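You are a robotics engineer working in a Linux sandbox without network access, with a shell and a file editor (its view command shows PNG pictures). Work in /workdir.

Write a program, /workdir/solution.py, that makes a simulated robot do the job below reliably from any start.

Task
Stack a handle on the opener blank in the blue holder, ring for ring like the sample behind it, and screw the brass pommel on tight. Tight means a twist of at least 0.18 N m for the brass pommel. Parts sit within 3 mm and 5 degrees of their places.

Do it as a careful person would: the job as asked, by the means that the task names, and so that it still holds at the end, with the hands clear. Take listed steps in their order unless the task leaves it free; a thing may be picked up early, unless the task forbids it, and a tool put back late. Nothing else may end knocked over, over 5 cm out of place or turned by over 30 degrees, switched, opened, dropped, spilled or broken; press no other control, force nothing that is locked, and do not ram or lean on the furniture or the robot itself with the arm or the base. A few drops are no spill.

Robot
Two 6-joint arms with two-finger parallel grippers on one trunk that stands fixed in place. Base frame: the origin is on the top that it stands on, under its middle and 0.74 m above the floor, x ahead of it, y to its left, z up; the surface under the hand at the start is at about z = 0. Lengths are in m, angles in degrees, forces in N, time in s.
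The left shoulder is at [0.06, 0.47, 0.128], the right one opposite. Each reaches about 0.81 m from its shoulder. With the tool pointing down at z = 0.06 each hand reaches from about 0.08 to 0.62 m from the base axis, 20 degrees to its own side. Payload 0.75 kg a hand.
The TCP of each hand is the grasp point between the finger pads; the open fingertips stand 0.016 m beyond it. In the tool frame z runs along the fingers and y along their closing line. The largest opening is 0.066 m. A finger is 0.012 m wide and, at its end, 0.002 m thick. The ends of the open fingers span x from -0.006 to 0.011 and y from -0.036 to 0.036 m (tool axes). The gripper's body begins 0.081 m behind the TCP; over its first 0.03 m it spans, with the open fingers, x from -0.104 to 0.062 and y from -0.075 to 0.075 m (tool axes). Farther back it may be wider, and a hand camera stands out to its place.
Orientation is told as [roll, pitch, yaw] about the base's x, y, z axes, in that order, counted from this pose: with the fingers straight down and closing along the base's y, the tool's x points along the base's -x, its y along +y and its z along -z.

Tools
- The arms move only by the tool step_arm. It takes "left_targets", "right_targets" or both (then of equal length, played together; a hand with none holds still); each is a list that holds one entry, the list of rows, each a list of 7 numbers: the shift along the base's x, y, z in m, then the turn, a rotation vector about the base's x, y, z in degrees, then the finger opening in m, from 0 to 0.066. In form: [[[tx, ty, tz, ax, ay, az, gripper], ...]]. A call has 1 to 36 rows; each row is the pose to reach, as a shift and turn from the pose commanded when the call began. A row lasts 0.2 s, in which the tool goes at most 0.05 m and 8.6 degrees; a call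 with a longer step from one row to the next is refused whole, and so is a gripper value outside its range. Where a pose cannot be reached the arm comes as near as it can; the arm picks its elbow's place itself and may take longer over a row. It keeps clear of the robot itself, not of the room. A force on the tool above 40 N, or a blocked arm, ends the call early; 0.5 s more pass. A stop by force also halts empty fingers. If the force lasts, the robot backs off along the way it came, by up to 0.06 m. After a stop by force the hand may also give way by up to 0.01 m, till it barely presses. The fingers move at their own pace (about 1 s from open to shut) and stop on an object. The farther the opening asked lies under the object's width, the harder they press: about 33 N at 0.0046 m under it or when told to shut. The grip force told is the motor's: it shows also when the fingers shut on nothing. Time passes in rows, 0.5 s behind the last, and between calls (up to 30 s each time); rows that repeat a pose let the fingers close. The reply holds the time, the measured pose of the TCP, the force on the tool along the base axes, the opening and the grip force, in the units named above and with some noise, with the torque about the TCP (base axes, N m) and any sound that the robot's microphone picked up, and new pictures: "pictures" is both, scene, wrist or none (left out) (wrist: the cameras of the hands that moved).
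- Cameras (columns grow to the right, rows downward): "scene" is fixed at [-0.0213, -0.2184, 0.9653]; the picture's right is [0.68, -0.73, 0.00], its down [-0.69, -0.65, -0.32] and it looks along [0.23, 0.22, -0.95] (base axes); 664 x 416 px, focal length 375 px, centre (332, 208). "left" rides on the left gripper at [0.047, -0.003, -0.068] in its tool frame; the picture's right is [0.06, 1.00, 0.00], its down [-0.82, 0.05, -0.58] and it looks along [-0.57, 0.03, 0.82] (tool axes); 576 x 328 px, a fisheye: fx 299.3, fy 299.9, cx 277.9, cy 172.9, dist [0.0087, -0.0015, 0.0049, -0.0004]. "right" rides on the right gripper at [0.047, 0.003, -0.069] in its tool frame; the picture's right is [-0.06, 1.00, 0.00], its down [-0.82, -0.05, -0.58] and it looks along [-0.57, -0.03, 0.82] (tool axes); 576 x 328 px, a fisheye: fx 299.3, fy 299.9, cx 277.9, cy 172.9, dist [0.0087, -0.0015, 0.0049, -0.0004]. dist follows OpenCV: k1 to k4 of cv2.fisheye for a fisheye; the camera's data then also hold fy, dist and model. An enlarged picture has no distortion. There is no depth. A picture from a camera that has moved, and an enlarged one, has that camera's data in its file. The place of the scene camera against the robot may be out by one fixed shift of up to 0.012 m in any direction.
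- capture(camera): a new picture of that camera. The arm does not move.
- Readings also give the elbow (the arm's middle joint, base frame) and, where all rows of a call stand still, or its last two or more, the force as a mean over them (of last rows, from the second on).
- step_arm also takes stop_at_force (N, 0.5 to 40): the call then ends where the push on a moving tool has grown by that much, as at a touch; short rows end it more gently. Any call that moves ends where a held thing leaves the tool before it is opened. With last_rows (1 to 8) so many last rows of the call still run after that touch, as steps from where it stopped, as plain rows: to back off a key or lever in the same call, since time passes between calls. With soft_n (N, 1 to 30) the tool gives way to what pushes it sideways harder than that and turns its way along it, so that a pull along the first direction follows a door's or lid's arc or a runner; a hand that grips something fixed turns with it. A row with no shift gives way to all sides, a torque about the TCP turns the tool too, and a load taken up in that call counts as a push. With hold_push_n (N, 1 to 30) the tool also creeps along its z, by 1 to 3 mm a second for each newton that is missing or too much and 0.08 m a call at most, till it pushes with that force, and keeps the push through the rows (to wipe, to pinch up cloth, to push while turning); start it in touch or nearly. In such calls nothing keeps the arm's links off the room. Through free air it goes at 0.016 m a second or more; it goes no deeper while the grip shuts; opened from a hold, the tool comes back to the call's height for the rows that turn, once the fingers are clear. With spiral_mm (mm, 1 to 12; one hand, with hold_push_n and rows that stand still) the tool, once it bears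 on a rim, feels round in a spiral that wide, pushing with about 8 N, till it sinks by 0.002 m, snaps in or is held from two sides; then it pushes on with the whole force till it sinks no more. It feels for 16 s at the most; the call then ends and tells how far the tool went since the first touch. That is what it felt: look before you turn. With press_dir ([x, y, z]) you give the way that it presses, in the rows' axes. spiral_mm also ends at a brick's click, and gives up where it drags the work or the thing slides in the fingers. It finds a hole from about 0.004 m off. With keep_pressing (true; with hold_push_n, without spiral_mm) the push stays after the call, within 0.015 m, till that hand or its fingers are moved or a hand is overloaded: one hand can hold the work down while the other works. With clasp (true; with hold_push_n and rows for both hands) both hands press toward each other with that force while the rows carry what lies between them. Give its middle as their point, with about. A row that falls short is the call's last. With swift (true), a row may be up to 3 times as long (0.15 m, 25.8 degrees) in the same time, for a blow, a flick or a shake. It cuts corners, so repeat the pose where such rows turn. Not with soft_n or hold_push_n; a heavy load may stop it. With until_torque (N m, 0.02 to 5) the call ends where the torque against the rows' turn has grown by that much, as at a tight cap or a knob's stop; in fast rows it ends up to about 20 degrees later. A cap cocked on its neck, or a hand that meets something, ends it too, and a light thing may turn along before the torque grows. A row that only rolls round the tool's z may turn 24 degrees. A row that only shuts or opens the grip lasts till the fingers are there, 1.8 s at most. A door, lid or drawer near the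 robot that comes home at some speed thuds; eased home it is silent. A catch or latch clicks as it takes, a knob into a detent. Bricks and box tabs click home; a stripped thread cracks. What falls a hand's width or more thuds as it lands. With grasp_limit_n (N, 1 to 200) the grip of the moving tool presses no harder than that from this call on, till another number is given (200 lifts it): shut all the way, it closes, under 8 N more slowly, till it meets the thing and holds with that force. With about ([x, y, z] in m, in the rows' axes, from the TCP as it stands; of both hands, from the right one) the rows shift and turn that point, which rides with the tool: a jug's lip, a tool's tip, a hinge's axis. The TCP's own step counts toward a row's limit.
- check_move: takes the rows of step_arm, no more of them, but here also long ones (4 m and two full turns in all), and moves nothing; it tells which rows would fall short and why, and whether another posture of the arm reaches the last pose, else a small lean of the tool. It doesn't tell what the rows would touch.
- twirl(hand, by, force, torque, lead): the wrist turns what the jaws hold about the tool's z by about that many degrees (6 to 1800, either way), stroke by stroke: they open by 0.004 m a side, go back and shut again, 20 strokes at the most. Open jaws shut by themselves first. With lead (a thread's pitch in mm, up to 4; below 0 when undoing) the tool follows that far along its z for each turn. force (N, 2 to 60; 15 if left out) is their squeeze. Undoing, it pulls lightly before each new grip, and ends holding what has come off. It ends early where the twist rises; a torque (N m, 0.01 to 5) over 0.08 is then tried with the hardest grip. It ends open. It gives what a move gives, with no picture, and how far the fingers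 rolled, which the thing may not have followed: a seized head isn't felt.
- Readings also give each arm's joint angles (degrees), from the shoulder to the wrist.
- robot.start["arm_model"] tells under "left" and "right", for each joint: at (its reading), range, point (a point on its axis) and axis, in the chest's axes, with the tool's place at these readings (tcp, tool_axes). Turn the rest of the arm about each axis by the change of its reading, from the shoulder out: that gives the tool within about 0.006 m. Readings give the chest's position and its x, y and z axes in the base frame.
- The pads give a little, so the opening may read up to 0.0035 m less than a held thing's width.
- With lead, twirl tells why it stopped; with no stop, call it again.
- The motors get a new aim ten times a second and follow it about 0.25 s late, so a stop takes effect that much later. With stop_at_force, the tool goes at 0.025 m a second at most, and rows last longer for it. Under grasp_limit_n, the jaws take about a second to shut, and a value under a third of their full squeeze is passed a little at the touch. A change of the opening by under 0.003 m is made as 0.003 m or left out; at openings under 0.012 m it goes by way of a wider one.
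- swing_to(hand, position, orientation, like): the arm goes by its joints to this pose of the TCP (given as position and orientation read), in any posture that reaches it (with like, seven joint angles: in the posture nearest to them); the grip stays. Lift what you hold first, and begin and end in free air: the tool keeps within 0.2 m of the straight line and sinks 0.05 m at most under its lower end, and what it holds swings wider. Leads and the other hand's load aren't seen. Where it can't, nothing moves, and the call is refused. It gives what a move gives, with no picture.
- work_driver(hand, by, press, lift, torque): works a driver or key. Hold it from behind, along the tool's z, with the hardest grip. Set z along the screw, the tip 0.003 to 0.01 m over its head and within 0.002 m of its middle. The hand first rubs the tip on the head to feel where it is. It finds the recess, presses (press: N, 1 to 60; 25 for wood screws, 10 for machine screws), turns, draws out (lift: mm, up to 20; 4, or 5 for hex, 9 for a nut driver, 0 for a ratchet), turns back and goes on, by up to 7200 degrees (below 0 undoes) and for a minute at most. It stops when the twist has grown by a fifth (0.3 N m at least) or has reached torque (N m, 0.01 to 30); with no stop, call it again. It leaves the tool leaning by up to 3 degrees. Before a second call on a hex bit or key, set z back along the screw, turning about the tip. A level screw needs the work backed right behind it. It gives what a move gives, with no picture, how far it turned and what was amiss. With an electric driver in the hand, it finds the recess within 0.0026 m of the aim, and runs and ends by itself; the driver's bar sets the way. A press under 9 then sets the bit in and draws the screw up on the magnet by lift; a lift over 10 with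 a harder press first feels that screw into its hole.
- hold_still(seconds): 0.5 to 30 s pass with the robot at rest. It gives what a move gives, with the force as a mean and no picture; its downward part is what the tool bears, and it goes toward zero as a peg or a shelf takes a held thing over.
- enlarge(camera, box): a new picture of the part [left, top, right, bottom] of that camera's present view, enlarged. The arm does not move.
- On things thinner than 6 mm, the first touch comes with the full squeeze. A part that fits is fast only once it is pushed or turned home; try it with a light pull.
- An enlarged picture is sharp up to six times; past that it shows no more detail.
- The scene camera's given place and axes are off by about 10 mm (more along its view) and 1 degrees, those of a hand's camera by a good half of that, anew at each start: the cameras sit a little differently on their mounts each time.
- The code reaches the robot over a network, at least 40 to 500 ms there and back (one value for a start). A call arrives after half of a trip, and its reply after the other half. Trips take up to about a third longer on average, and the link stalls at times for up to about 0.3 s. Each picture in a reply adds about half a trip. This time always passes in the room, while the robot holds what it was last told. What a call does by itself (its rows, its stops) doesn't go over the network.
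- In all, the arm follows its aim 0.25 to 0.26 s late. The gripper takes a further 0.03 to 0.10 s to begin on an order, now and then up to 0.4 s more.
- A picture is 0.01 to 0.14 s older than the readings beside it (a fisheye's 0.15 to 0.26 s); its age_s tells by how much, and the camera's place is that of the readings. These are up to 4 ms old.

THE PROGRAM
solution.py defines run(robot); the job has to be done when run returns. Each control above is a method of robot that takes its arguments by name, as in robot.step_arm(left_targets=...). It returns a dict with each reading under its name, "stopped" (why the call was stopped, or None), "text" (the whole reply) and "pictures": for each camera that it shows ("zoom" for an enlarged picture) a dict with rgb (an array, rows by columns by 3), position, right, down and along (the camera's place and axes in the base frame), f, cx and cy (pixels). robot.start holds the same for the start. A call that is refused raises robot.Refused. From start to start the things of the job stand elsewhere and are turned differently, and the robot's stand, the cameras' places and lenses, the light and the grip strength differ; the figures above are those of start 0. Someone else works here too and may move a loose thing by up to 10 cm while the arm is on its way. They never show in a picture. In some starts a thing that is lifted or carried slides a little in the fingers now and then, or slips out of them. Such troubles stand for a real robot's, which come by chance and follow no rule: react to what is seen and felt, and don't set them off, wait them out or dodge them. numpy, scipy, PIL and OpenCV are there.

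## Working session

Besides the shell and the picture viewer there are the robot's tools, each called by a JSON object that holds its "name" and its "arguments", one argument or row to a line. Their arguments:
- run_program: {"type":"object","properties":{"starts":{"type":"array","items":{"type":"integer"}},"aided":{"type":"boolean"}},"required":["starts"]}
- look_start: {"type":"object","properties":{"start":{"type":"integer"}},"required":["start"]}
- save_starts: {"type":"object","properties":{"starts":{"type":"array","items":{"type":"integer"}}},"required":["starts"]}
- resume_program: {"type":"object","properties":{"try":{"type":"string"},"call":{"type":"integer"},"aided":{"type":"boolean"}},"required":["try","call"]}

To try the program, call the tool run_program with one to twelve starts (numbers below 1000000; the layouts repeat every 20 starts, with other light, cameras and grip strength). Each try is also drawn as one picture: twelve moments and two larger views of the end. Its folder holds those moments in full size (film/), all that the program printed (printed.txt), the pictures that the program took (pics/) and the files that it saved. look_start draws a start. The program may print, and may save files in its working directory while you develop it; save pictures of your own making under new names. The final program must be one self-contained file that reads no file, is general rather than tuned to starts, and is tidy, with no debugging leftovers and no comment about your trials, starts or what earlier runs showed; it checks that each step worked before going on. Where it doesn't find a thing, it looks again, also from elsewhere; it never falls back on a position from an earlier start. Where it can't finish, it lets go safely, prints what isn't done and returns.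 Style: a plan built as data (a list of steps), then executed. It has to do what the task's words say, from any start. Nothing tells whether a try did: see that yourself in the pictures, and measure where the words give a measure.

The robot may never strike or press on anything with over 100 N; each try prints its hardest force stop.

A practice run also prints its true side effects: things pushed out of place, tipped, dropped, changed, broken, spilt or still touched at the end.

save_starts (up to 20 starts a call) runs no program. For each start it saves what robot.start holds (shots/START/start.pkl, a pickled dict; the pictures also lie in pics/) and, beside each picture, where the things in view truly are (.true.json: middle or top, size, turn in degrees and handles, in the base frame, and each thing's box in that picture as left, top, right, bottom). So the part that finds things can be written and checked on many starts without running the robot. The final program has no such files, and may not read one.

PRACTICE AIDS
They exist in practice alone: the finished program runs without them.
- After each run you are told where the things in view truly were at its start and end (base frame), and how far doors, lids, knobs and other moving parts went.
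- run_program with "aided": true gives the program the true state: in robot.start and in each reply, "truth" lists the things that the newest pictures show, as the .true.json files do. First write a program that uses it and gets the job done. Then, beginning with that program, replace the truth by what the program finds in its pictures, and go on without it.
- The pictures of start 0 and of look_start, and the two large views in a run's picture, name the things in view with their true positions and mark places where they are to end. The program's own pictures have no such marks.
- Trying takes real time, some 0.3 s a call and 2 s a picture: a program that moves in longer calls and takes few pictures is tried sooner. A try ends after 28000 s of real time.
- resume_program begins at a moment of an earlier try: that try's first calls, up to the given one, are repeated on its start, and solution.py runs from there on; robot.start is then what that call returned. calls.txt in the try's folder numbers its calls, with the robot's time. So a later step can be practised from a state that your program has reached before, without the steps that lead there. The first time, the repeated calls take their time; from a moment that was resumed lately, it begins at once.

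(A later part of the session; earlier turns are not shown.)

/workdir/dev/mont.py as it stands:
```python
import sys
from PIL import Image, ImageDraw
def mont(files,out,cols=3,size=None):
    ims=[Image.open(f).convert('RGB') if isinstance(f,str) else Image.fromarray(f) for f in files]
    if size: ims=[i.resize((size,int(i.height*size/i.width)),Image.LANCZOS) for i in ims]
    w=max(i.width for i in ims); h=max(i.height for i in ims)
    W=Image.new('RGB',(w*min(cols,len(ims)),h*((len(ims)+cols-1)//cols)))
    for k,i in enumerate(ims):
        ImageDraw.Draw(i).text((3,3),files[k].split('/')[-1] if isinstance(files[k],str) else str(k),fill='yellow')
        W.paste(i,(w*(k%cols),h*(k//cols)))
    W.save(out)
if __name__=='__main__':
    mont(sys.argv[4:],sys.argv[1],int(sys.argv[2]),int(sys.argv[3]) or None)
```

{"name": "run_program", "arguments": {
  "starts": [112,113,114,115,116,117,118,119,120,121,122,123]
}}

```text
start 112: the program ran to its end; ended at 656 s after 385 calls; force stops 0; side effects: none; picture: runs/040_start112/film.png
truly, at the start (base frame, m): brass ferrule middle [0.334, 0.242, 0.023], turned -60.0 degrees; black spacer middle [0.243, -0.089, 0.02], turned -90.0 degrees; red spacer middle [0.313, 0.162, 0.02], turned -60.0 degrees; white spacer middle [0.301, -0.205, 0.02], turned -90.0 degrees; leather washer middle [0.355, 0.321, 0.022], turned -60.0 degrees; leather washer middle [0.243, -0.205, 0.022], turned -90.0 degrees; copper ring middle [0.255, 0.263, 0.02], turned -60.0 degrees; maple sleeve middle [0.267, -0.269, 0.01], turned -133.0 degrees; copper ring middle [0.301, -0.089, 0.02], turned -90.0 degrees; leather washer middle [0.414, 0.221, 0.022], turned -60.0 degrees; leather washer middle [0.359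, -0.09, 0.022], turned -90.0 degrees; white spacer middle [0.243, -0.147, 0.02], turned -90.0 degrees; blue spacer middle [0.305, 0.292, 0.02], turned -60.0 degrees; black spacer middle [0.384, 0.271, 0.02], turned -60.0 degrees; brass pommel middle [0.317, -0.161, 0.018], turned -103.0 degrees; left ring board middle [0.334, 0.242, 0.011], turned -60.0 degrees
truly, at the end (base frame, m): brass ferrule middle [0.3, 0.05, 0.082], turned -31.0 degrees; black spacer middle [0.3, 0.05, 0.18], turned -114.0 degrees; red spacer middle [0.3, 0.05, 0.094], turned -4.0 degrees; white spacer middle [0.3, 0.05, 0.17], turned -22.0 degrees; leather washer middle [0.3, 0.05, 0.115], turned -53.0 degrees; leather washer middle [0.3, 0.05, 0.106], turned -103.0 degrees; copper ring middle [0.3, 0.05, 0.122], turned -27.0 degrees; maple sleeve middle [0.3, 0.05, 0.135], turned -57.0 degrees; copper ring middle [0.3, 0.05, 0.147], turned -104.0 degrees; leather washer middle [0.3, 0.05, 0.154], turned -32.0 degrees; leather washer middle [0.3, 0.05, 0.163], turned -24.0 degrees; white spacer middle [0.3, 0.05, 0.099], turned -110.0 degrees; blue spacer middle [0.3, 0.05, 0.175], turned -36.0 degrees; black spacer middle [0.3, 0.05, 0.089], turned -38.0 degrees; brass pommel middle [0.3, 0.05, 0.192], turned -163.0 degrees; left ring board middle [0.333, 0.242, 0.011], turned -60.0 degrees
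The handle is stacked and its pommel is tight; the wrist read 0.29 N m.

start 113: the program ran to its end; ended at 590 s after 357 calls; force stops 0; side effects: none; picture: runs/040_start113/film.png
truly, at the start (base frame, m): brass ferrule middle [0.177, 0.257, 0.023], turned -122.0 degrees; black spacer middle [0.189, -0.072, 0.02], turned -91.0 degrees; red spacer middle [0.097, 0.238, 0.02], turned -122.0 degrees; white spacer middle [0.244, -0.189, 0.02], turned -91.0 degrees; leather washer middle [0.257, 0.275, 0.022], turned -122.0 degrees; leather washer middle [0.186, -0.188, 0.022], turned -91.0 degrees; copper ring middle [0.158, 0.336, 0.02], turned -122.0 degrees; maple sleeve middle [0.11, -0.03, 0.01], turned -64.0 degrees; copper ring middle [0.247, -0.073, 0.02], turned -91.0 degrees; leather washer middle [0.196, 0.177, 0.022], turned -122.0 degrees; leather washer middle [0.304, -0.074, 0.022], turned -91.0 degrees; white spacer middle [0.187, -0.13, 0.02], turned -91.0 degrees; blue spacer middle [0.208, 0.306, 0.02], turned -122.0 degrees; black spacer middle [0.226, 0.226, 0.02], turned -122.0 degrees; brass pommel middle [0.237, -0.257, 0.009], turned -39.0 degrees; yellow spacer middle [0.302, -0.19, 0.02], turned -91.0 degrees
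truly, at the end (base frame, m): brass ferrule middle [0.2, 0.05, 0.082], turned -84.0 degrees; black spacer middle [0.2, 0.05, 0.18], turned -109.0 degrees; red spacer middle [0.2, 0.05, 0.094], turned -65.0 degrees; white spacer middle [0.2, 0.05, 0.17], turned -97.0 degrees; leather washer middle [0.2, 0.05, 0.154], turned -105.0 degrees; leather washer middle [0.2, 0.05, 0.106], turned -106.0 degrees; copper ring middle [0.2, 0.05, 0.122], turned 145.0 degrees; maple sleeve middle [0.2, 0.05, 0.135], turned -106.0 degrees; copper ring middle [0.2, 0.05, 0.147], turned -106.0 degrees; leather washer middle [0.2, 0.05, 0.115], turned -76.0 degrees; leather washer middle [0.2, 0.05, 0.163], turned -24.0 degrees; white spacer middle [0.2, 0.05, 0.099], turned -105.0 degrees; blue spacer middle [0.2, 0.05, 0.175], turned -101.0 degrees; black spacer middle [0.2, 0.05, 0.089], turned -90.0 degrees; brass pommel middle [0.2, 0.05, 0.192], turned 72.0 degrees; green spacer middle [0.128, 0.288, 0.02], turned -121.0 degrees
The handle is stacked and its pommel is tight; the wrist read 0.29 N m.

start 114: the program ran to its end; ended at 712 s after 357 calls; force stops 0; side effects: none; picture: runs/040_start114/film.png
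truly, at the start (base frame, m): brass ferrule middle [0.176, 0.236, 0.023], turned -53.0 degrees; black spacer middle [0.175, -0.118, 0.02], turned -76.0 degrees; red spacer middle [0.165, 0.155, 0.02], turned -53.0 degrees; white spacer middle [0.26, -0.216, 0.02], turned -76.0 degrees; leather washer middle [0.187, 0.317, 0.022], turned -53.0 degrees; leather washer middle [0.203, -0.23, 0.022], turned -76.0 degrees; copper ring middle [0.095, 0.247, 0.02], turned -53.0 degrees; maple sleeve middle [0.418, 0.128, 0.01], turned 51.0 degrees; copper ring middle [0.231, -0.104, 0.02], turned -76.0 degrees; leather washer middle [0.257, 0.225, 0.022], turned -53.0 degrees; leather washer middle [0.287, -0.089, 0.022], turned -76.0 degrees; white spacer middle [0.189, -0.174, 0.02], turned -76.0 degrees; blue spacer middle [0.141, 0.282, 0.02], turned -53.0 degrees; black spacer middle [0.222, 0.271, 0.02], turned -53.0 degrees; brass pommel middle [0.243, -0.141, 0.022], turned 83.0 degrees; left ring board middle [0.176, 0.236, 0.011], turned -53.0 degrees
truly, at the end (base frame, m): brass ferrule middle [0.25, 0.05, 0.082], turned -11.0 degrees; black spacer middle [0.25, 0.05, 0.18], turned -102.0 degrees; red spacer middle [0.25, 0.05, 0.094], turned -3.0 degrees; white spacer middle [0.25, 0.05, 0.17], turned -10.0 degrees; leather washer middle [0.25, 0.05, 0.154], turned -17.0 degrees; leather washer middle [0.25, 0.05, 0.106], turned -85.0 degrees; copper ring middle [0.25, 0.05, 0.122], turned 19.0 degrees; maple sleeve middle [0.25, 0.05, 0.135], turned 78.0 degrees; copper ring middle [0.25, 0.05, 0.147], turned -92.0 degrees; leather washer middle [0.25, 0.05, 0.115], turned -13.0 degrees; leather washer middle [0.25, 0.05, 0.163], turned -18.0 degrees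; white spacer middle [0.25, 0.05, 0.099], turned -89.0 degrees; blue spacer middle [0.25, 0.05, 0.175], turned -1.0 degrees; black spacer middle [0.25, 0.05, 0.089], turned -12.0 degrees; brass pommel middle [0.25, 0.05, 0.192], turned -84.0 degrees; left ring board middle [0.176, 0.237, 0.011], turned -53.0 degrees
The handle is stacked and its pommel is tight; the wrist read 0.29 N m.

start 115: the program ran to its end; ended at 568 s after 347 calls; force stops 0; side effects: none; picture: runs/040_start115/film.png
truly, at the start (base frame, m): brass ferrule middle [0.136, 0.211, 0.023], turned -111.0 degrees; black spacer middle [0.169, -0.116, 0.02], turned -85.0 degrees; red spacer middle [0.061, 0.177, 0.02], turned -111.0 degrees; white spacer middle [0.237, -0.226, 0.02], turned -85.0 degrees; leather washer middle [0.21, 0.245, 0.022], turned -111.0 degrees; leather washer middle [0.179, -0.232, 0.022], turned -85.0 degrees; copper ring middle [0.102, 0.285, 0.02], turned -111.0 degrees; maple sleeve middle [0.144, 0.016, 0.01], turned 54.0 degrees; copper ring middle [0.227, -0.111, 0.02], turned -85.0 degrees; leather washer middle [0.17, 0.136, 0.022], turned -111.0 degrees; leather washer middle [0.284, -0.106, 0.022], turned -85.0 degrees; white spacer middle [0.174, -0.174, 0.02], turned -85.0 degrees; blue spacer middle [0.156, 0.265, 0.02], turned -111.0 degrees; black spacer middle [0.19, 0.19, 0.02], turned -111.0 degrees; brass pommel middle [0.232, -0.308, 0.009], turned 52.0 degrees; left ring board middle [0.136, 0.211, 0.011], turned -111.0 degrees
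truly, at the end (base frame, m): brass ferrule middle [0.2, 0.0, 0.082], turned -60.0 degrees; black spacer middle [0.2, 0.0, 0.18], turned -109.0 degrees; red spacer middle [0.2, 0.0, 0.094], turned -47.0 degrees; white spacer middle [0.2, 0.0, 0.17], turned -87.0 degrees; leather washer middle [0.2, 0.0, 0.163], turned -80.0 degrees; leather washer middle [0.2, 0.0, 0.106], turned -97.0 degrees; copper ring middle [0.2, 0.0, 0.147], turned -56.0 degrees; maple sleeve middle [0.2, 0.0, 0.135], turned 72.0 degrees; copper ring middle [0.2, 0.0, 0.122], turned -102.0 degrees; leather washer middle [0.2, 0.0, 0.154], turned -65.0 degrees; leather washer middle [0.2, 0.0, 0.115], turned -93.0 degrees; white spacer middle [0.2, 0.0, 0.099], turned -107.0 degrees; blue spacer middle [0.2, 0.0, 0.175], turned -81.0 degrees; black spacer middle [0.2, 0.0, 0.089], turned -74.0 degrees; brass pommel middle [0.2, 0.0, 0.192], turned 141.0 degrees; yellow spacer middle [0.295, -0.221, 0.02], turned -85.0 degrees
The handle is stacked and its pommel is tight; the wrist read 0.31 N m.

start 116: the program ran to its end; ended at 563 s after 361 calls; force stops 0; side effects: none; picture: runs/040_start116/film.png
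truly, at the start (base frame, m): brass ferrule middle [0.359, 0.173, 0.023], turned -69.0 degrees; black spacer middle [0.113, -0.104, 0.02], turned -101.0 degrees; red spacer middle [0.326, 0.098, 0.02], turned -69.0 degrees; white spacer middle [0.147, -0.229, 0.02], turned -101.0 degrees; leather washer middle [0.392, 0.248, 0.022], turned -69.0 degrees; leather washer middle [0.09, -0.218, 0.022], turned -101.0 degrees; copper ring middle [0.284, 0.206, 0.02], turned -69.0 degrees; maple sleeve middle [0.174, -0.315, 0.01], turned 69.0 degrees; copper ring middle [0.17, -0.116, 0.02], turned -101.0 degrees; leather washer middle [0.434, 0.14, 0.022], turned -69.0 degrees; leather washer middle [0.227, -0.127, 0.022], turned -101.0 degrees; white spacer middle [0.101, -0.161, 0.02], turned -101.0 degrees; blue spacer middle [0.338, 0.227, 0.02], turned -69.0 degrees; black spacer middle [0.413, 0.194, 0.02], turned -69.0 degrees; brass pommel middle [0.249, -0.3, 0.009], turned -54.0 degrees; opener blank middle [0.2, 0.0, 0.1], turned -90.0 degrees
truly, at the end (base frame, m): brass ferrule middle [0.2, 0.0, 0.082], turned -47.0 degrees; black spacer middle [0.2, 0.0, 0.089], turned -132.0 degrees; red spacer middle [0.2, 0.0, 0.094], turned -40.0 degrees; white spacer middle [0.2, 0.0, 0.17], turned -121.0 degrees; leather washer middle [0.2, 0.0, 0.154], turned -68.0 degrees; leather washer middle [0.2, 0.0, 0.106], turned -134.0 degrees; copper ring middle [0.2, 0.0, 0.147], turned -43.0 degrees; maple sleeve middle [0.2, 0.0, 0.135], turned 139.0 degrees; copper ring middle [0.2, 0.0, 0.122], turned -122.0 degrees; leather washer middle [0.2, 0.0, 0.163], turned -55.0 degrees; leather washer middle [0.2, 0.0, 0.115], turned -149.0 degrees; white spacer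 middle [0.2, 0.0, 0.099], turned -133.0 degrees; blue spacer middle [0.2, 0.0, 0.175], turned -51.0 degrees; black spacer middle [0.2, 0.0, 0.18], turned -58.0 degrees; brass pommel middle [0.2, 0.0, 0.192], turned -53.0 degrees; yellow spacer middle [0.203, -0.242, 0.02], turned -101.0 degrees
The handle is stacked and its pommel is tight; the wrist read 0.29 N m.

start 117: the program ran to its end; ended at 605 s after 367 calls; force stops 0; side effects: none; picture: runs/040_start117/film.png
truly, at the start (base frame, m): brass ferrule middle [0.293, 0.323, 0.023], turned -125.0 degrees; black spacer middle [0.225, 0.0, 0.02], turned -98.0 degrees; red spacer middle [0.212, 0.309, 0.02], turned -125.0 degrees; white spacer middle [0.265, -0.123, 0.02], turned -98.0 degrees; leather washer middle [0.373, 0.338, 0.022], turned -125.0 degrees; leather washer middle [0.208, -0.114, 0.022], turned -98.0 degrees; copper ring middle [0.278, 0.404, 0.02], turned -125.0 degrees; maple sleeve middle [0.313, -0.218, 0.01], turned -171.0 degrees; copper ring middle [0.282, -0.008, 0.02], turned -98.0 degrees; leather washer middle [0.307, 0.243, 0.022], turned -125.0 degrees; leather washer middle [0.34, -0.016, 0.022], turned -98.0 degrees; white spacer middle [0.217, -0.057, 0.02], turned -98.0 degrees; blue spacer middle [0.326, 0.371, 0.02], turned -125.0 degrees; black spacer middle [0.34, 0.29, 0.02], turned -125.0 degrees; brass pommel middle [0.274, -0.065, 0.026], turned -98.0 degrees; green spacer middle [0.245, 0.356, 0.02], turned -125.0 degrees
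truly, at the end (base frame, m): brass ferrule middle [0.25, 0.1, 0.082], turned -107.0 degrees; black spacer middle [0.25, 0.1, 0.18], turned -159.0 degrees; red spacer middle [0.25, 0.1, 0.094], turned -96.0 degrees; white spacer middle [0.25, 0.1, 0.099], turned -108.0 degrees; leather washer middle [0.25, 0.1, 0.115], turned -128.0 degrees; leather washer middle [0.25, 0.1, 0.154], turned -112.0 degrees; copper ring middle [0.25, 0.1, 0.122], turned -125.0 degrees; maple sleeve middle [0.25, 0.1, 0.135], turned -107.0 degrees; copper ring middle [0.25, 0.1, 0.147], turned -109.0 degrees; leather washer middle [0.25, 0.1, 0.106], turned -94.0 degrees; leather washer middle [0.25, 0.1, 0.163], turned -109.0 degrees; white spacer middle [0.25, 0.1, 0.17], turned -114.0 degrees; blue spacer middle [0.25, 0.1, 0.175], turned -121.0 degrees; black spacer middle [0.25, 0.1, 0.089], turned -119.0 degrees; brass pommel middle [0.25, 0.1, 0.192], turned 65.0 degrees; green spacer middle [0.244, 0.357, 0.02], turned -125.0 degrees
The handle is stacked and its pommel is tight; the wrist read 0.31 N m.

start 118: the program ran to its end; ended at 548 s after 358 calls; force stops 0; side effects: none; picture: runs/040_start118/film.png
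truly, at the start (base frame, m): brass ferrule middle [0.114, 0.21, 0.023], turned -72.0 degrees; black spacer middle [0.158, -0.181, 0.02], turned -80.0 degrees; red spacer middle [0.077, 0.137, 0.02], turned -72.0 degrees; white spacer middle [0.236, -0.285, 0.02], turned -80.0 degrees; leather washer middle [0.152, 0.283, 0.022], turned -72.0 degrees; leather washer middle [0.179, -0.295, 0.022], turned -80.0 degrees; copper ring middle [0.041, 0.248, 0.02], turned -72.0 degrees; maple sleeve middle [0.122, -0.092, 0.01], turned -1.0 degrees; copper ring middle [0.216, -0.171, 0.02], turned -80.0 degrees; leather washer middle [0.187, 0.172, 0.022], turned -72.0 degrees; leather washer middle [0.273, -0.16, 0.022], turned -80.0 degrees; white spacer middle [0.169, -0.238, 0.02], turned -80.0 degrees; blue spacer middle [0.097, 0.265, 0.02], turned -72.0 degrees; black spacer middle [0.17, 0.228, 0.02], turned -72.0 degrees; brass pommel middle [0.241, -0.242, 0.018], turned 150.0 degrees; yellow spacer middle [0.293, -0.275, 0.02], turned -80.0 degrees
truly, at the end (base frame, m): brass ferrule middle [0.2, 0.0, 0.082], turned -12.0 degrees; black spacer middle [0.2, 0.0, 0.18], turned -103.0 degrees; red spacer middle [0.2, 0.0, 0.094], turned -12.0 degrees; white spacer middle [0.2, 0.0, 0.17], turned -5.0 degrees; leather washer middle [0.2, 0.0, 0.154], turned -33.0 degrees; leather washer middle [0.2, 0.0, 0.106], turned -84.0 degrees; copper ring middle [0.2, 0.0, 0.147], turned -4.0 degrees; maple sleeve middle [0.2, 0.0, 0.135], turned -31.0 degrees; copper ring middle [0.2, 0.0, 0.122], turned -91.0 degrees; leather washer middle [0.2, 0.0, 0.163], turned -27.0 degrees; leather washer middle [0.2, 0.0, 0.115], turned -82.0 degrees; white spacer middle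 [0.2, 0.0, 0.099], turned -92.0 degrees; blue spacer middle [0.2, 0.0, 0.175], turned -14.0 degrees; black spacer middle [0.2, 0.0, 0.089], turned -34.0 degrees; brass pommel middle [0.2, 0.0, 0.192], turned -120.0 degrees; yellow spacer middle [0.293, -0.275, 0.02], turned -80.0 degrees
The handle is stacked and its pommel is tight; the wrist read 0.31 N m.

start 119: the program ran to its end; ended at 645 s after 373 calls; force stops 0; side effects: none; picture: runs/040_start119/film.png
truly, at the start (base frame, m): brass ferrule middle [0.11, 0.187, 0.023], turned -116.0 degrees; black spacer middle [0.094, -0.13, 0.02], turned -95.0 degrees; red spacer middle [0.033, 0.159, 0.02], turned -116.0 degrees; white spacer middle [0.141, -0.251, 0.02], turned -95.0 degrees; leather washer middle [0.188, 0.214, 0.022], turned -116.0 degrees; leather washer middle [0.083, -0.246, 0.022], turned -95.0 degrees; copper ring middle [0.083, 0.264, 0.02], turned -116.0 degrees; maple sleeve middle [0.386, -0.015, 0.01], turned 72.0 degrees; copper ring middle [0.152, -0.136, 0.02], turned -95.0 degrees; leather washer middle [0.137, 0.109, 0.022], turned -116.0 degrees; leather washer middle [0.21, -0.141, 0.022], turned -95.0 degrees; white spacer middle [0.089, -0.188, 0.02], turned -95.0 degrees; blue spacer middle [0.135, 0.239, 0.02], turned -116.0 degrees; black spacer middle [0.162, 0.162, 0.02], turned -116.0 degrees; brass pommel middle [0.158, -0.175, 0.018], turned 161.0 degrees; yellow spacer middle [0.199, -0.257, 0.02], turned -95.0 degrees
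truly, at the end (base frame, m): brass ferrule middle [0.2, 0.0, 0.082], turned -64.0 degrees; black spacer middle [0.2, 0.0, 0.18], turned -143.0 degrees; red spacer middle [0.2, 0.0, 0.094], turned -49.0 degrees; white spacer middle [0.2, 0.0, 0.17], turned -109.0 degrees; leather washer middle [0.2, 0.0, 0.154], turned -77.0 degrees; leather washer middle [0.2, 0.0, 0.115], turned -132.0 degrees; copper ring middle [0.2, 0.0, 0.147], turned -56.0 degrees; maple sleeve middle [0.2, 0.0, 0.135], turned 103.0 degrees; copper ring middle [0.2, 0.0, 0.122], turned -119.0 degrees; leather washer middle [0.2, 0.0, 0.163], turned -50.0 degrees; leather washer middle [0.2, 0.0, 0.106], turned -108.0 degrees; white spacer middle [0.2, 0.0, 0.099], turned -145.0 degrees; blue spacer middle [0.2, 0.0, 0.175], turned -75.0 degrees; black spacer middle [0.2, 0.0, 0.089], turned -75.0 degrees; brass pommel middle [0.2, 0.0, 0.192], turned -64.0 degrees; yellow spacer middle [0.199, -0.257, 0.02], turned -96.0 degrees
The handle is stacked and its pommel is tight; the wrist read 0.29 N m.

start 120: the program ran to its end; ended at 656 s after 356 calls; force stops 0; side effects: none; picture: runs/040_start120/film.png
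truly, at the start (base frame, m): brass ferrule middle [0.398, 0.182, 0.023], turned -57.0 degrees; black spacer middle [0.1, -0.171, 0.02], turned -80.0 degrees; red spacer middle [0.381, 0.102, 0.02], turned -57.0 degrees; white spacer middle [0.177, -0.275, 0.02], turned -80.0 degrees; leather washer middle [0.416, 0.262, 0.022], turned -57.0 degrees; leather washer middle [0.12, -0.285, 0.022], turned -80.0 degrees; copper ring middle [0.318, 0.199, 0.02], turned -57.0 degrees; maple sleeve middle [0.263, -0.173, 0.01], turned 101.0 degrees; copper ring middle [0.157, -0.161, 0.02], turned -80.0 degrees; leather washer middle [0.478, 0.164, 0.022], turned -57.0 degrees; leather washer middle [0.214, -0.151, 0.022], turned -80.0 degrees; white spacer middle [0.11, -0.228, 0.02], turned -80.0 degrees; blue spacer middle [0.367, 0.231, 0.02], turned -57.0 degrees; black spacer middle [0.447, 0.213, 0.02], turned -57.0 degrees; brass pommel middle [0.155, -0.233, 0.022], turned 95.0 degrees; opener blank middle [0.25, 0.0, 0.1], turned -90.0 degrees
truly, at the end (base frame, m): brass ferrule middle [0.25, 0.0, 0.082], turned -38.0 degrees; black spacer middle [0.25, 0.0, 0.089], turned -115.0 degrees; red spacer middle [0.25, 0.0, 0.094], turned -29.0 degrees; white spacer middle [0.25, 0.0, 0.17], turned -94.0 degrees; leather washer middle [0.25, 0.0, 0.154], turned -47.0 degrees; leather washer middle [0.25, 0.0, 0.106], turned -110.0 degrees; copper ring middle [0.25, 0.0, 0.147], turned -30.0 degrees; maple sleeve middle [0.25, 0.0, 0.135], turned 128.0 degrees; copper ring middle [0.25, 0.0, 0.122], turned -110.0 degrees; leather washer middle [0.25, 0.0, 0.163], turned -39.0 degrees; leather washer middle [0.25, 0.0, 0.115], turned -99.0 degrees; white spacer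 middle [0.25, 0.0, 0.099], turned -41.0 degrees; blue spacer middle [0.25, 0.0, 0.175], turned -39.0 degrees; black spacer middle [0.25, 0.0, 0.18], turned -53.0 degrees; brass pommel middle [0.25, 0.0, 0.192], turned -137.0 degrees; yellow spacer middle [0.234, -0.266, 0.02], turned -80.0 degrees
The handle is stacked and its pommel is tight; the wrist read 0.31 N m.

start 121: the program ran to its end; ended at 605 s after 404 calls; force stops 0; side effects: none; picture: runs/040_start121/film.png
truly, at the start (base frame, m): brass ferrule middle [0.192, 0.234, 0.023], turned -57.0 degrees; black spacer middle [0.011, -0.136, 0.02], turned -84.0 degrees; red spacer middle [0.175, 0.154, 0.02], turned -57.0 degrees; white spacer middle [0.081, -0.246, 0.02], turned -84.0 degrees; leather washer middle [0.209, 0.314, 0.022], turned -57.0 degrees; leather washer middle [0.023, -0.251, 0.022], turned -84.0 degrees; copper ring middle [0.112, 0.251, 0.02], turned -57.0 degrees; maple sleeve middle [0.165, 0.028, 0.01], turned 125.0 degrees; copper ring middle [0.069, -0.13, 0.02], turned -84.0 degrees; leather washer middle [0.272, 0.217, 0.022], turned -57.0 degrees; leather washer middle [0.127, -0.124, 0.022], turned -84.0 degrees; white spacer middle [0.017, -0.194, 0.02], turned -84.0 degrees; blue spacer middle [0.16, 0.283, 0.02], turned -57.0 degrees; black spacer middle [0.241, 0.266, 0.02], turned -57.0 degrees; brass pommel middle [0.075, -0.188, 0.026], turned -84.0 degrees; left ring board middle [0.192, 0.234, 0.011], turned -57.0 degrees
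truly, at the end (base frame, m): brass ferrule middle [0.1, 0.05, 0.082], turned -27.0 degrees; black spacer middle [0.1, 0.05, 0.18], turned -124.0 degrees; red spacer middle [0.1, 0.05, 0.094], turned -25.0 degrees; white spacer middle [0.1, 0.05, 0.17], turned -107.0 degrees; leather washer middle [0.1, 0.05, 0.154], turned -49.0 degrees; leather washer middle [0.1, 0.05, 0.106], turned -124.0 degrees; copper ring middle [0.1, 0.05, 0.147], turned -21.0 degrees; maple sleeve middle [0.1, 0.05, 0.135], turned -146.0 degrees; copper ring middle [0.1, 0.05, 0.122], turned -109.0 degrees; leather washer middle [0.1, 0.05, 0.163], turned -41.0 degrees; leather washer middle [0.1, 0.05, 0.115], turned -96.0 degrees; white spacer middle [0.1, 0.05, 0.099], turned -122.0 degrees; blue spacer middle [0.1, 0.05, 0.175], turned -26.0 degrees; black spacer middle [0.1, 0.05, 0.089], turned -45.0 degrees; brass pommel middle [0.1, 0.05, 0.192], turned 28.0 degrees; left ring board middle [0.191, 0.236, 0.011], turned -57.0 degrees
tighten the pommel: the twist rose to only 0.23 N m
tighten the pommel: the twist rose to only 0.22 N m
The handle is stacked and its pommel is tight; the wrist read 0.29 N m.

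start 122: the program ran to its end; ended at 539 s after 338 calls; force stops 0; side effects: none; picture: runs/040_start122/film.png
truly, at the start (base frame, m): brass ferrule middle [0.105, 0.188, 0.023], turned -88.0 degrees; black spacer middle [0.104, -0.165, 0.02], turned -89.0 degrees; red spacer middle [0.049, 0.127, 0.02], turned -88.0 degrees; white spacer middle [0.164, -0.28, 0.02], turned -89.0 degrees; leather washer middle [0.161, 0.248, 0.022], turned -88.0 degrees; leather washer middle [0.106, -0.281, 0.022], turned -89.0 degrees; copper ring middle [0.045, 0.243, 0.02], turned -88.0 degrees; maple sleeve middle [0.077, -0.035, 0.01], turned -89.0 degrees; copper ring middle [0.162, -0.164, 0.02], turned -89.0 degrees; leather washer middle [0.165, 0.132, 0.022], turned -88.0 degrees; leather washer middle [0.22, -0.163, 0.022], turned -89.0 degrees; white spacer middle [0.105, -0.223, 0.02], turned -89.0 degrees; blue spacer middle [0.103, 0.245, 0.02], turned -88.0 degrees; black spacer middle [0.163, 0.19, 0.02], turned -88.0 degrees; brass pommel middle [0.167, -0.251, 0.018], turned 70.0 degrees; yellow spacer middle [0.222, -0.279, 0.02], turned -89.0 degrees
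truly, at the end (base frame, m): brass ferrule middle [0.2, 0.0, 0.082], turned -30.0 degrees; black spacer middle [0.2, 0.0, 0.18], turned -120.0 degrees; red spacer middle [0.2, 0.0, 0.094], turned -20.0 degrees; white spacer middle [0.2, 0.0, 0.17], turned -100.0 degrees; leather washer middle [0.2, 0.0, 0.163], turned -48.0 degrees; leather washer middle [0.2, 0.0, 0.106], turned -50.0 degrees; copper ring middle [0.2, 0.0, 0.147], turned -18.0 degrees; maple sleeve middle [0.2, 0.0, 0.135], turned -128.0 degrees; copper ring middle [0.2, 0.0, 0.122], turned -109.0 degrees; leather washer middle [0.2, 0.0, 0.154], turned -43.0 degrees; leather washer middle [0.2, 0.0, 0.115], turned -103.0 degrees; white spacer middle [0.2, 0.0, 0.099], turned -115.0 degrees; blue spacer middle [0.2, 0.0, 0.175], turned -32.0 degrees; black spacer middle [0.2, 0.0, 0.089], turned -46.0 degrees; brass pommel middle [0.2, 0.0, 0.192], turned 143.0 degrees; yellow spacer middle [0.221, -0.28, 0.02], turned -89.0 degrees
The handle is stacked and its pommel is tight; the wrist read 0.29 N m.

start 123: the program ran to its end; ended at 734 s after 358 calls; force stops 0; side effects: none; picture: runs/040_start123/film.png
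truly, at the start (base frame, m): brass ferrule middle [0.221, 0.128, 0.023], turned -68.0 degrees; black spacer middle [0.248, -0.211, 0.02], turned -112.0 degrees; red spacer middle [0.188, 0.052, 0.02], turned -68.0 degrees; white spacer middle [0.258, -0.34, 0.02], turned -112.0 degrees; leather washer middle [0.253, 0.203, 0.022], turned -68.0 degrees; leather washer middle [0.205, -0.319, 0.022], turned -112.0 degrees; copper ring middle [0.145, 0.16, 0.02], turned -68.0 degrees; maple sleeve middle [0.297, -0.022, 0.01], turned 79.0 degrees; copper ring middle [0.302, -0.233, 0.02], turned -112.0 degrees; leather washer middle [0.296, 0.095, 0.022], turned -68.0 degrees; leather washer middle [0.356, -0.254, 0.022], turned -112.0 degrees; white spacer middle [0.226, -0.265, 0.02], turned -112.0 degrees; blue spacer middle [0.199, 0.182, 0.02], turned -68.0 degrees; black spacer middle [0.275, 0.149, 0.02], turned -68.0 degrees; brass pommel middle [0.254, -0.387, 0.009], turned 82.0 degrees; opener blank middle [0.3, -0.1, 0.1], turned -90.0 degrees
truly, at the end (base frame, m): brass ferrule middle [0.3, -0.1, 0.082], turned -77.0 degrees; black spacer middle [0.3, -0.1, 0.089], turned -128.0 degrees; red spacer middle [0.3, -0.1, 0.094], turned -111.0 degrees; white spacer middle [0.3, -0.1, 0.17], turned -37.0 degrees; leather washer middle [0.3, -0.1, 0.154], turned -92.0 degrees; leather washer middle [0.3, -0.1, 0.106], turned -52.0 degrees; copper ring middle [0.3, -0.1, 0.147], turned -68.0 degrees; maple sleeve middle [0.3, -0.1, 0.135], turned 160.0 degrees; copper ring middle [0.3, -0.1, 0.122], turned -49.0 degrees; leather washer middle [0.3, -0.1, 0.163], turned -90.0 degrees; leather washer middle [0.3, -0.1, 0.115], turned -38.0 degrees; white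 spacer middle [0.3, -0.1, 0.099], turned -57.0 degrees; blue spacer middle [0.3, -0.1, 0.175], turned -79.0 degrees; black spacer middle [0.3, -0.1, 0.18], turned -93.0 degrees; brass pommel middle [0.3, -0.1, 0.192], turned -2.0 degrees; yellow spacer middle [0.312, -0.364, 0.02], turned -111.0 degrees
The handle is stacked and its pommel is tight; the wrist read 0.28 N m.
```

View /workdir/runs/040_start121/film.png

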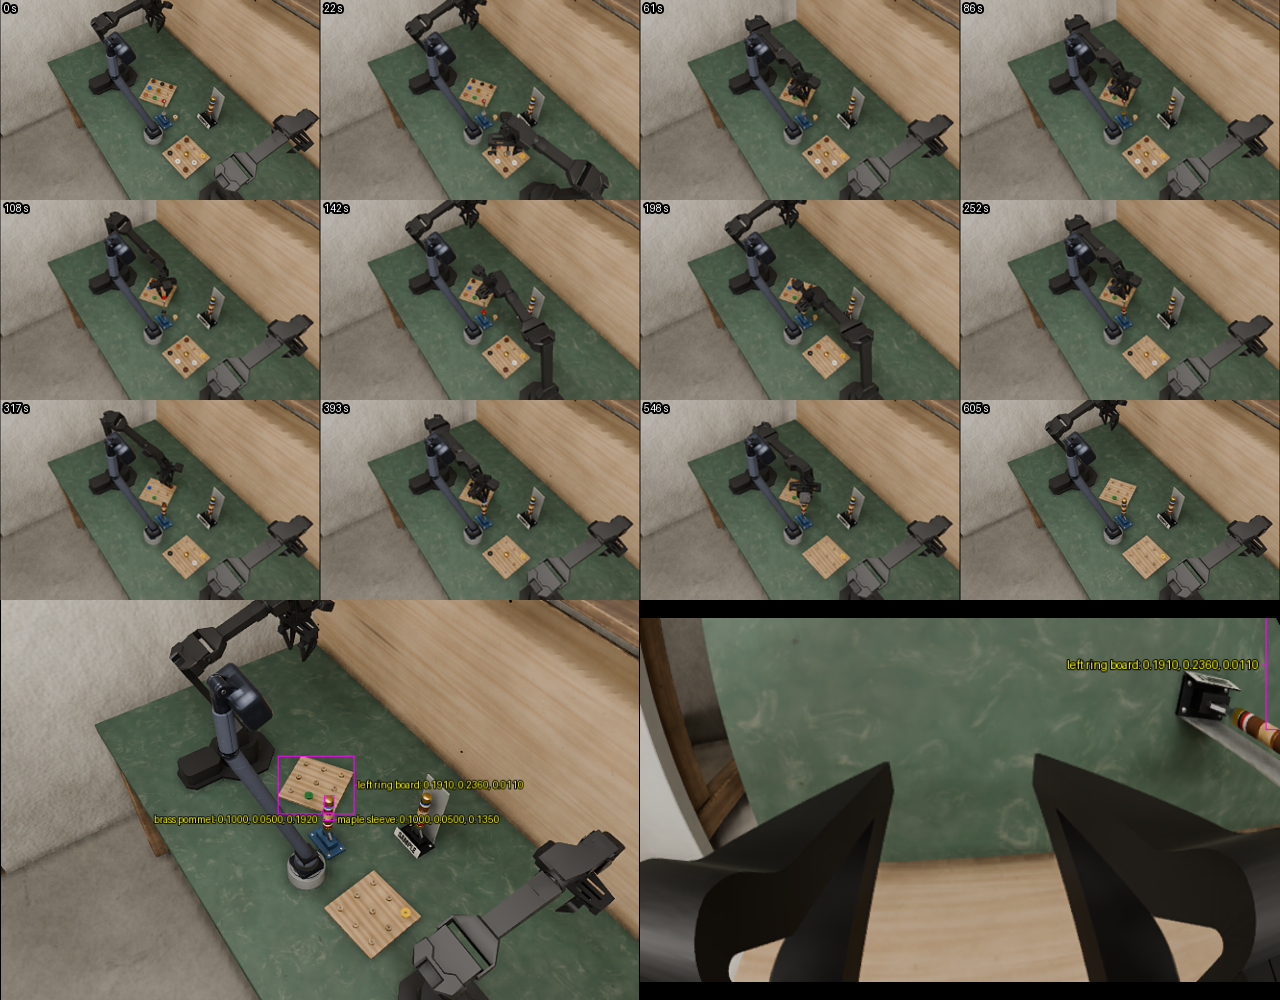

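```bash
cd /workdir; md5sum solution.py tmp/final_v15.py runs/040_start1*/solution.py | awk '{print $1}' | sort | uniq -c; ls runs/040_start121 runs/040_start121/film; for d in runs/040_start1*; do echo "$d: $(tr '\n' '|' < $d/printed.txt)"; done; grep -n -i "start [0-9]\|trial\|debug\|pickle\|open(\|truth" solution.py
```

```text
     14 6bfe9ceb1f454a8a0d850138564d2519
runs/040_start121:
calls.txt
film
film.png
pics
printed.txt
solution.py

runs/040_start121/film:
00_0s.png
01_22s.png
02_61s.png
03_86s.png
04_108s.png
05_142s.png
06_198s.png
07_252s.png
08_317s.png
09_393s.png
10_546s.png
11_605s.png
runs/040_start112: The handle is stacked and its pommel is tight; the wrist read 0.29 N m.|
runs/040_start113: The handle is stacked and its pommel is tight; the wrist read 0.29 N m.|
runs/040_start114: The handle is stacked and its pommel is tight; the wrist read 0.29 N m.|
runs/040_start115: The handle is stacked and its pommel is tight; the wrist read 0.31 N m.|
runs/040_start116: The handle is stacked and its pommel is tight; the wrist read 0.29 N m.|
runs/040_start117: The handle is stacked and its pommel is tight; the wrist read 0.31 N m.|
runs/040_start118: The handle is stacked and its pommel is tight; the wrist read 0.31 N m.|
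runs/040_start119: The handle is stacked and its pommel is tight; the wrist read 0.29 N m.|
runs/040_start120: The handle is stacked and its pommel is tight; the wrist read 0.31 N m.|
runs/040_start121: tighten the pommel: the twist rose to only 0.23 N m|tighten the pommel: the twist rose to only 0.22 N m|The handle is stacked and its pommel is tight; the wrist read 0.29 N m.|
runs/040_start122: The handle is stacked and its pommel is tight; the wrist read 0.29 N m.|
runs/040_start123: The handle is stacked and its pommel is tight; the wrist read 0.28 N m.|
```

```bash
cd /workdir/dev; python - <<'E'
import glob,cv2
from mont import mont
ims=[]
for d in sorted(glob.glob('/workdir/runs/040_start1*')):
    im=cv2.resize(cv2.imread(sorted(glob.glob(d+'/pics/*_zoom.png'))[-1])[...,::-1],(400,400),interpolation=cv2.INTER_AREA).copy()
    cv2.putText(im,d[-3:],(340,22),0,.7,(255,255,0),2); ims.append(im)
mont(ims,'/workdir/tmp/m.png',4)
E
```

```text
(no output)
```

View /workdir/tmp/m.png

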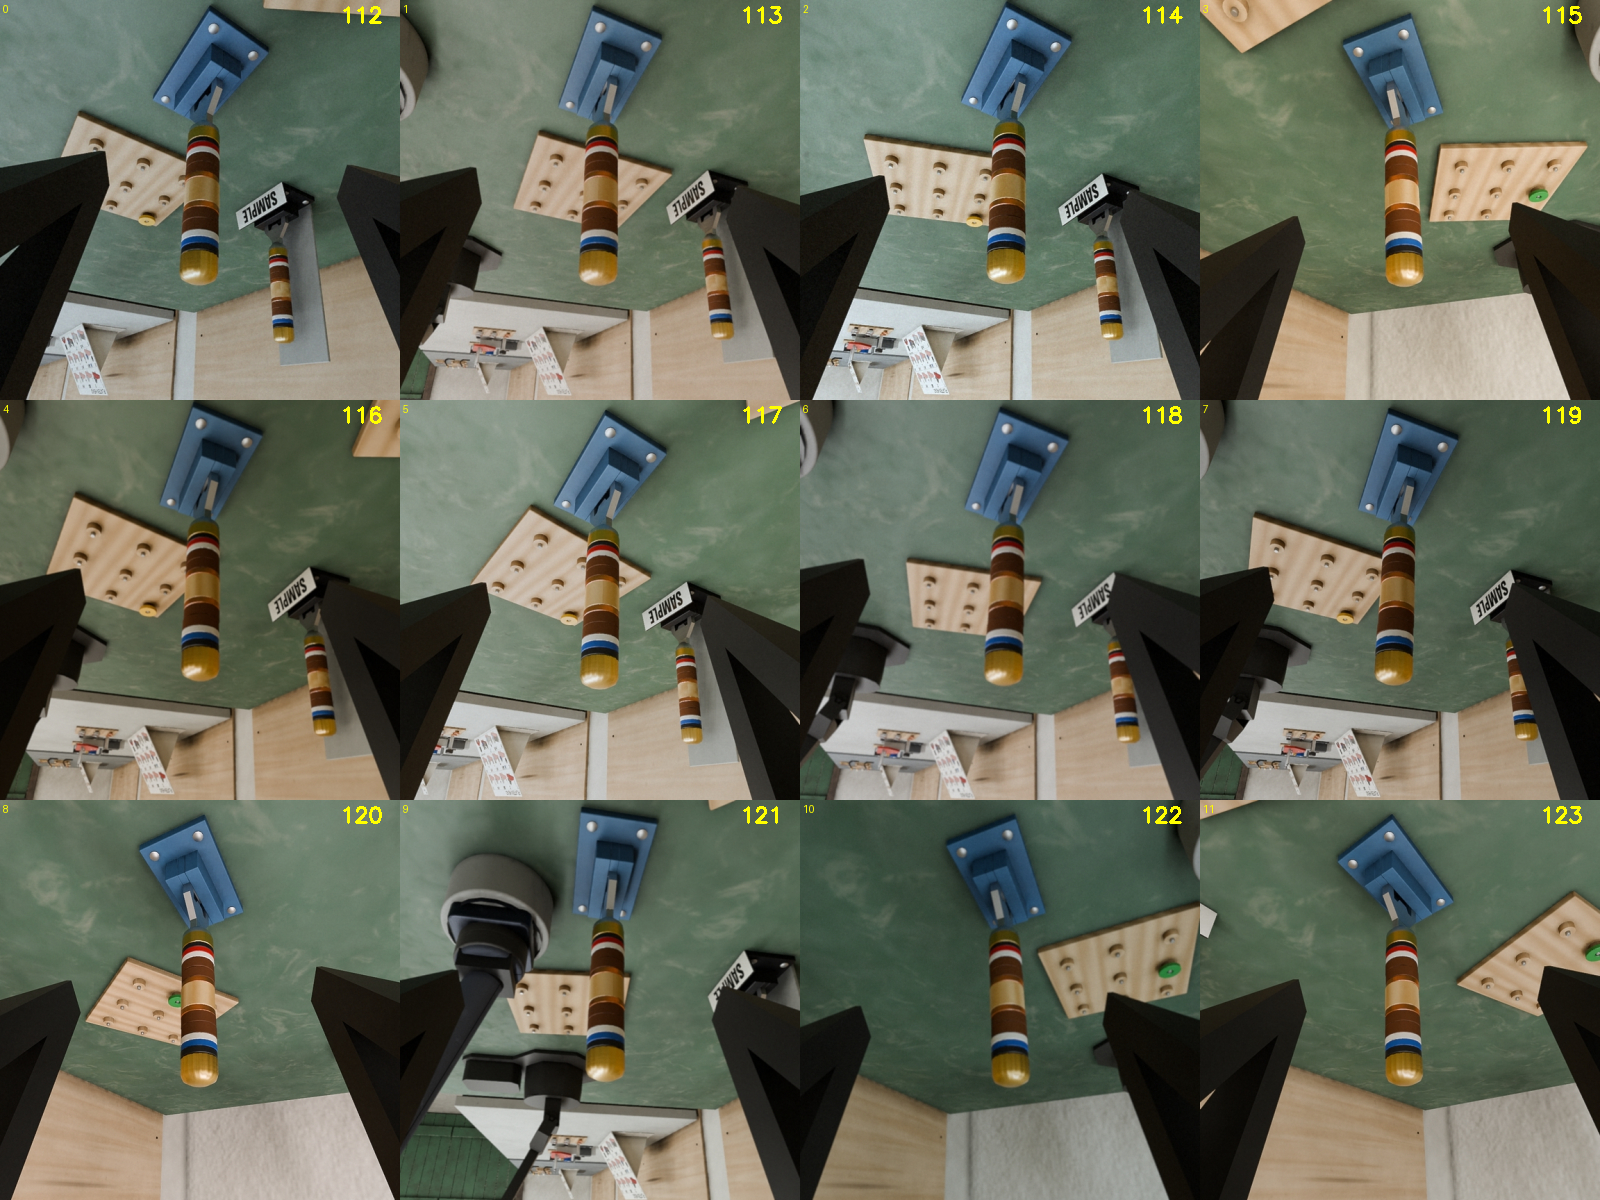

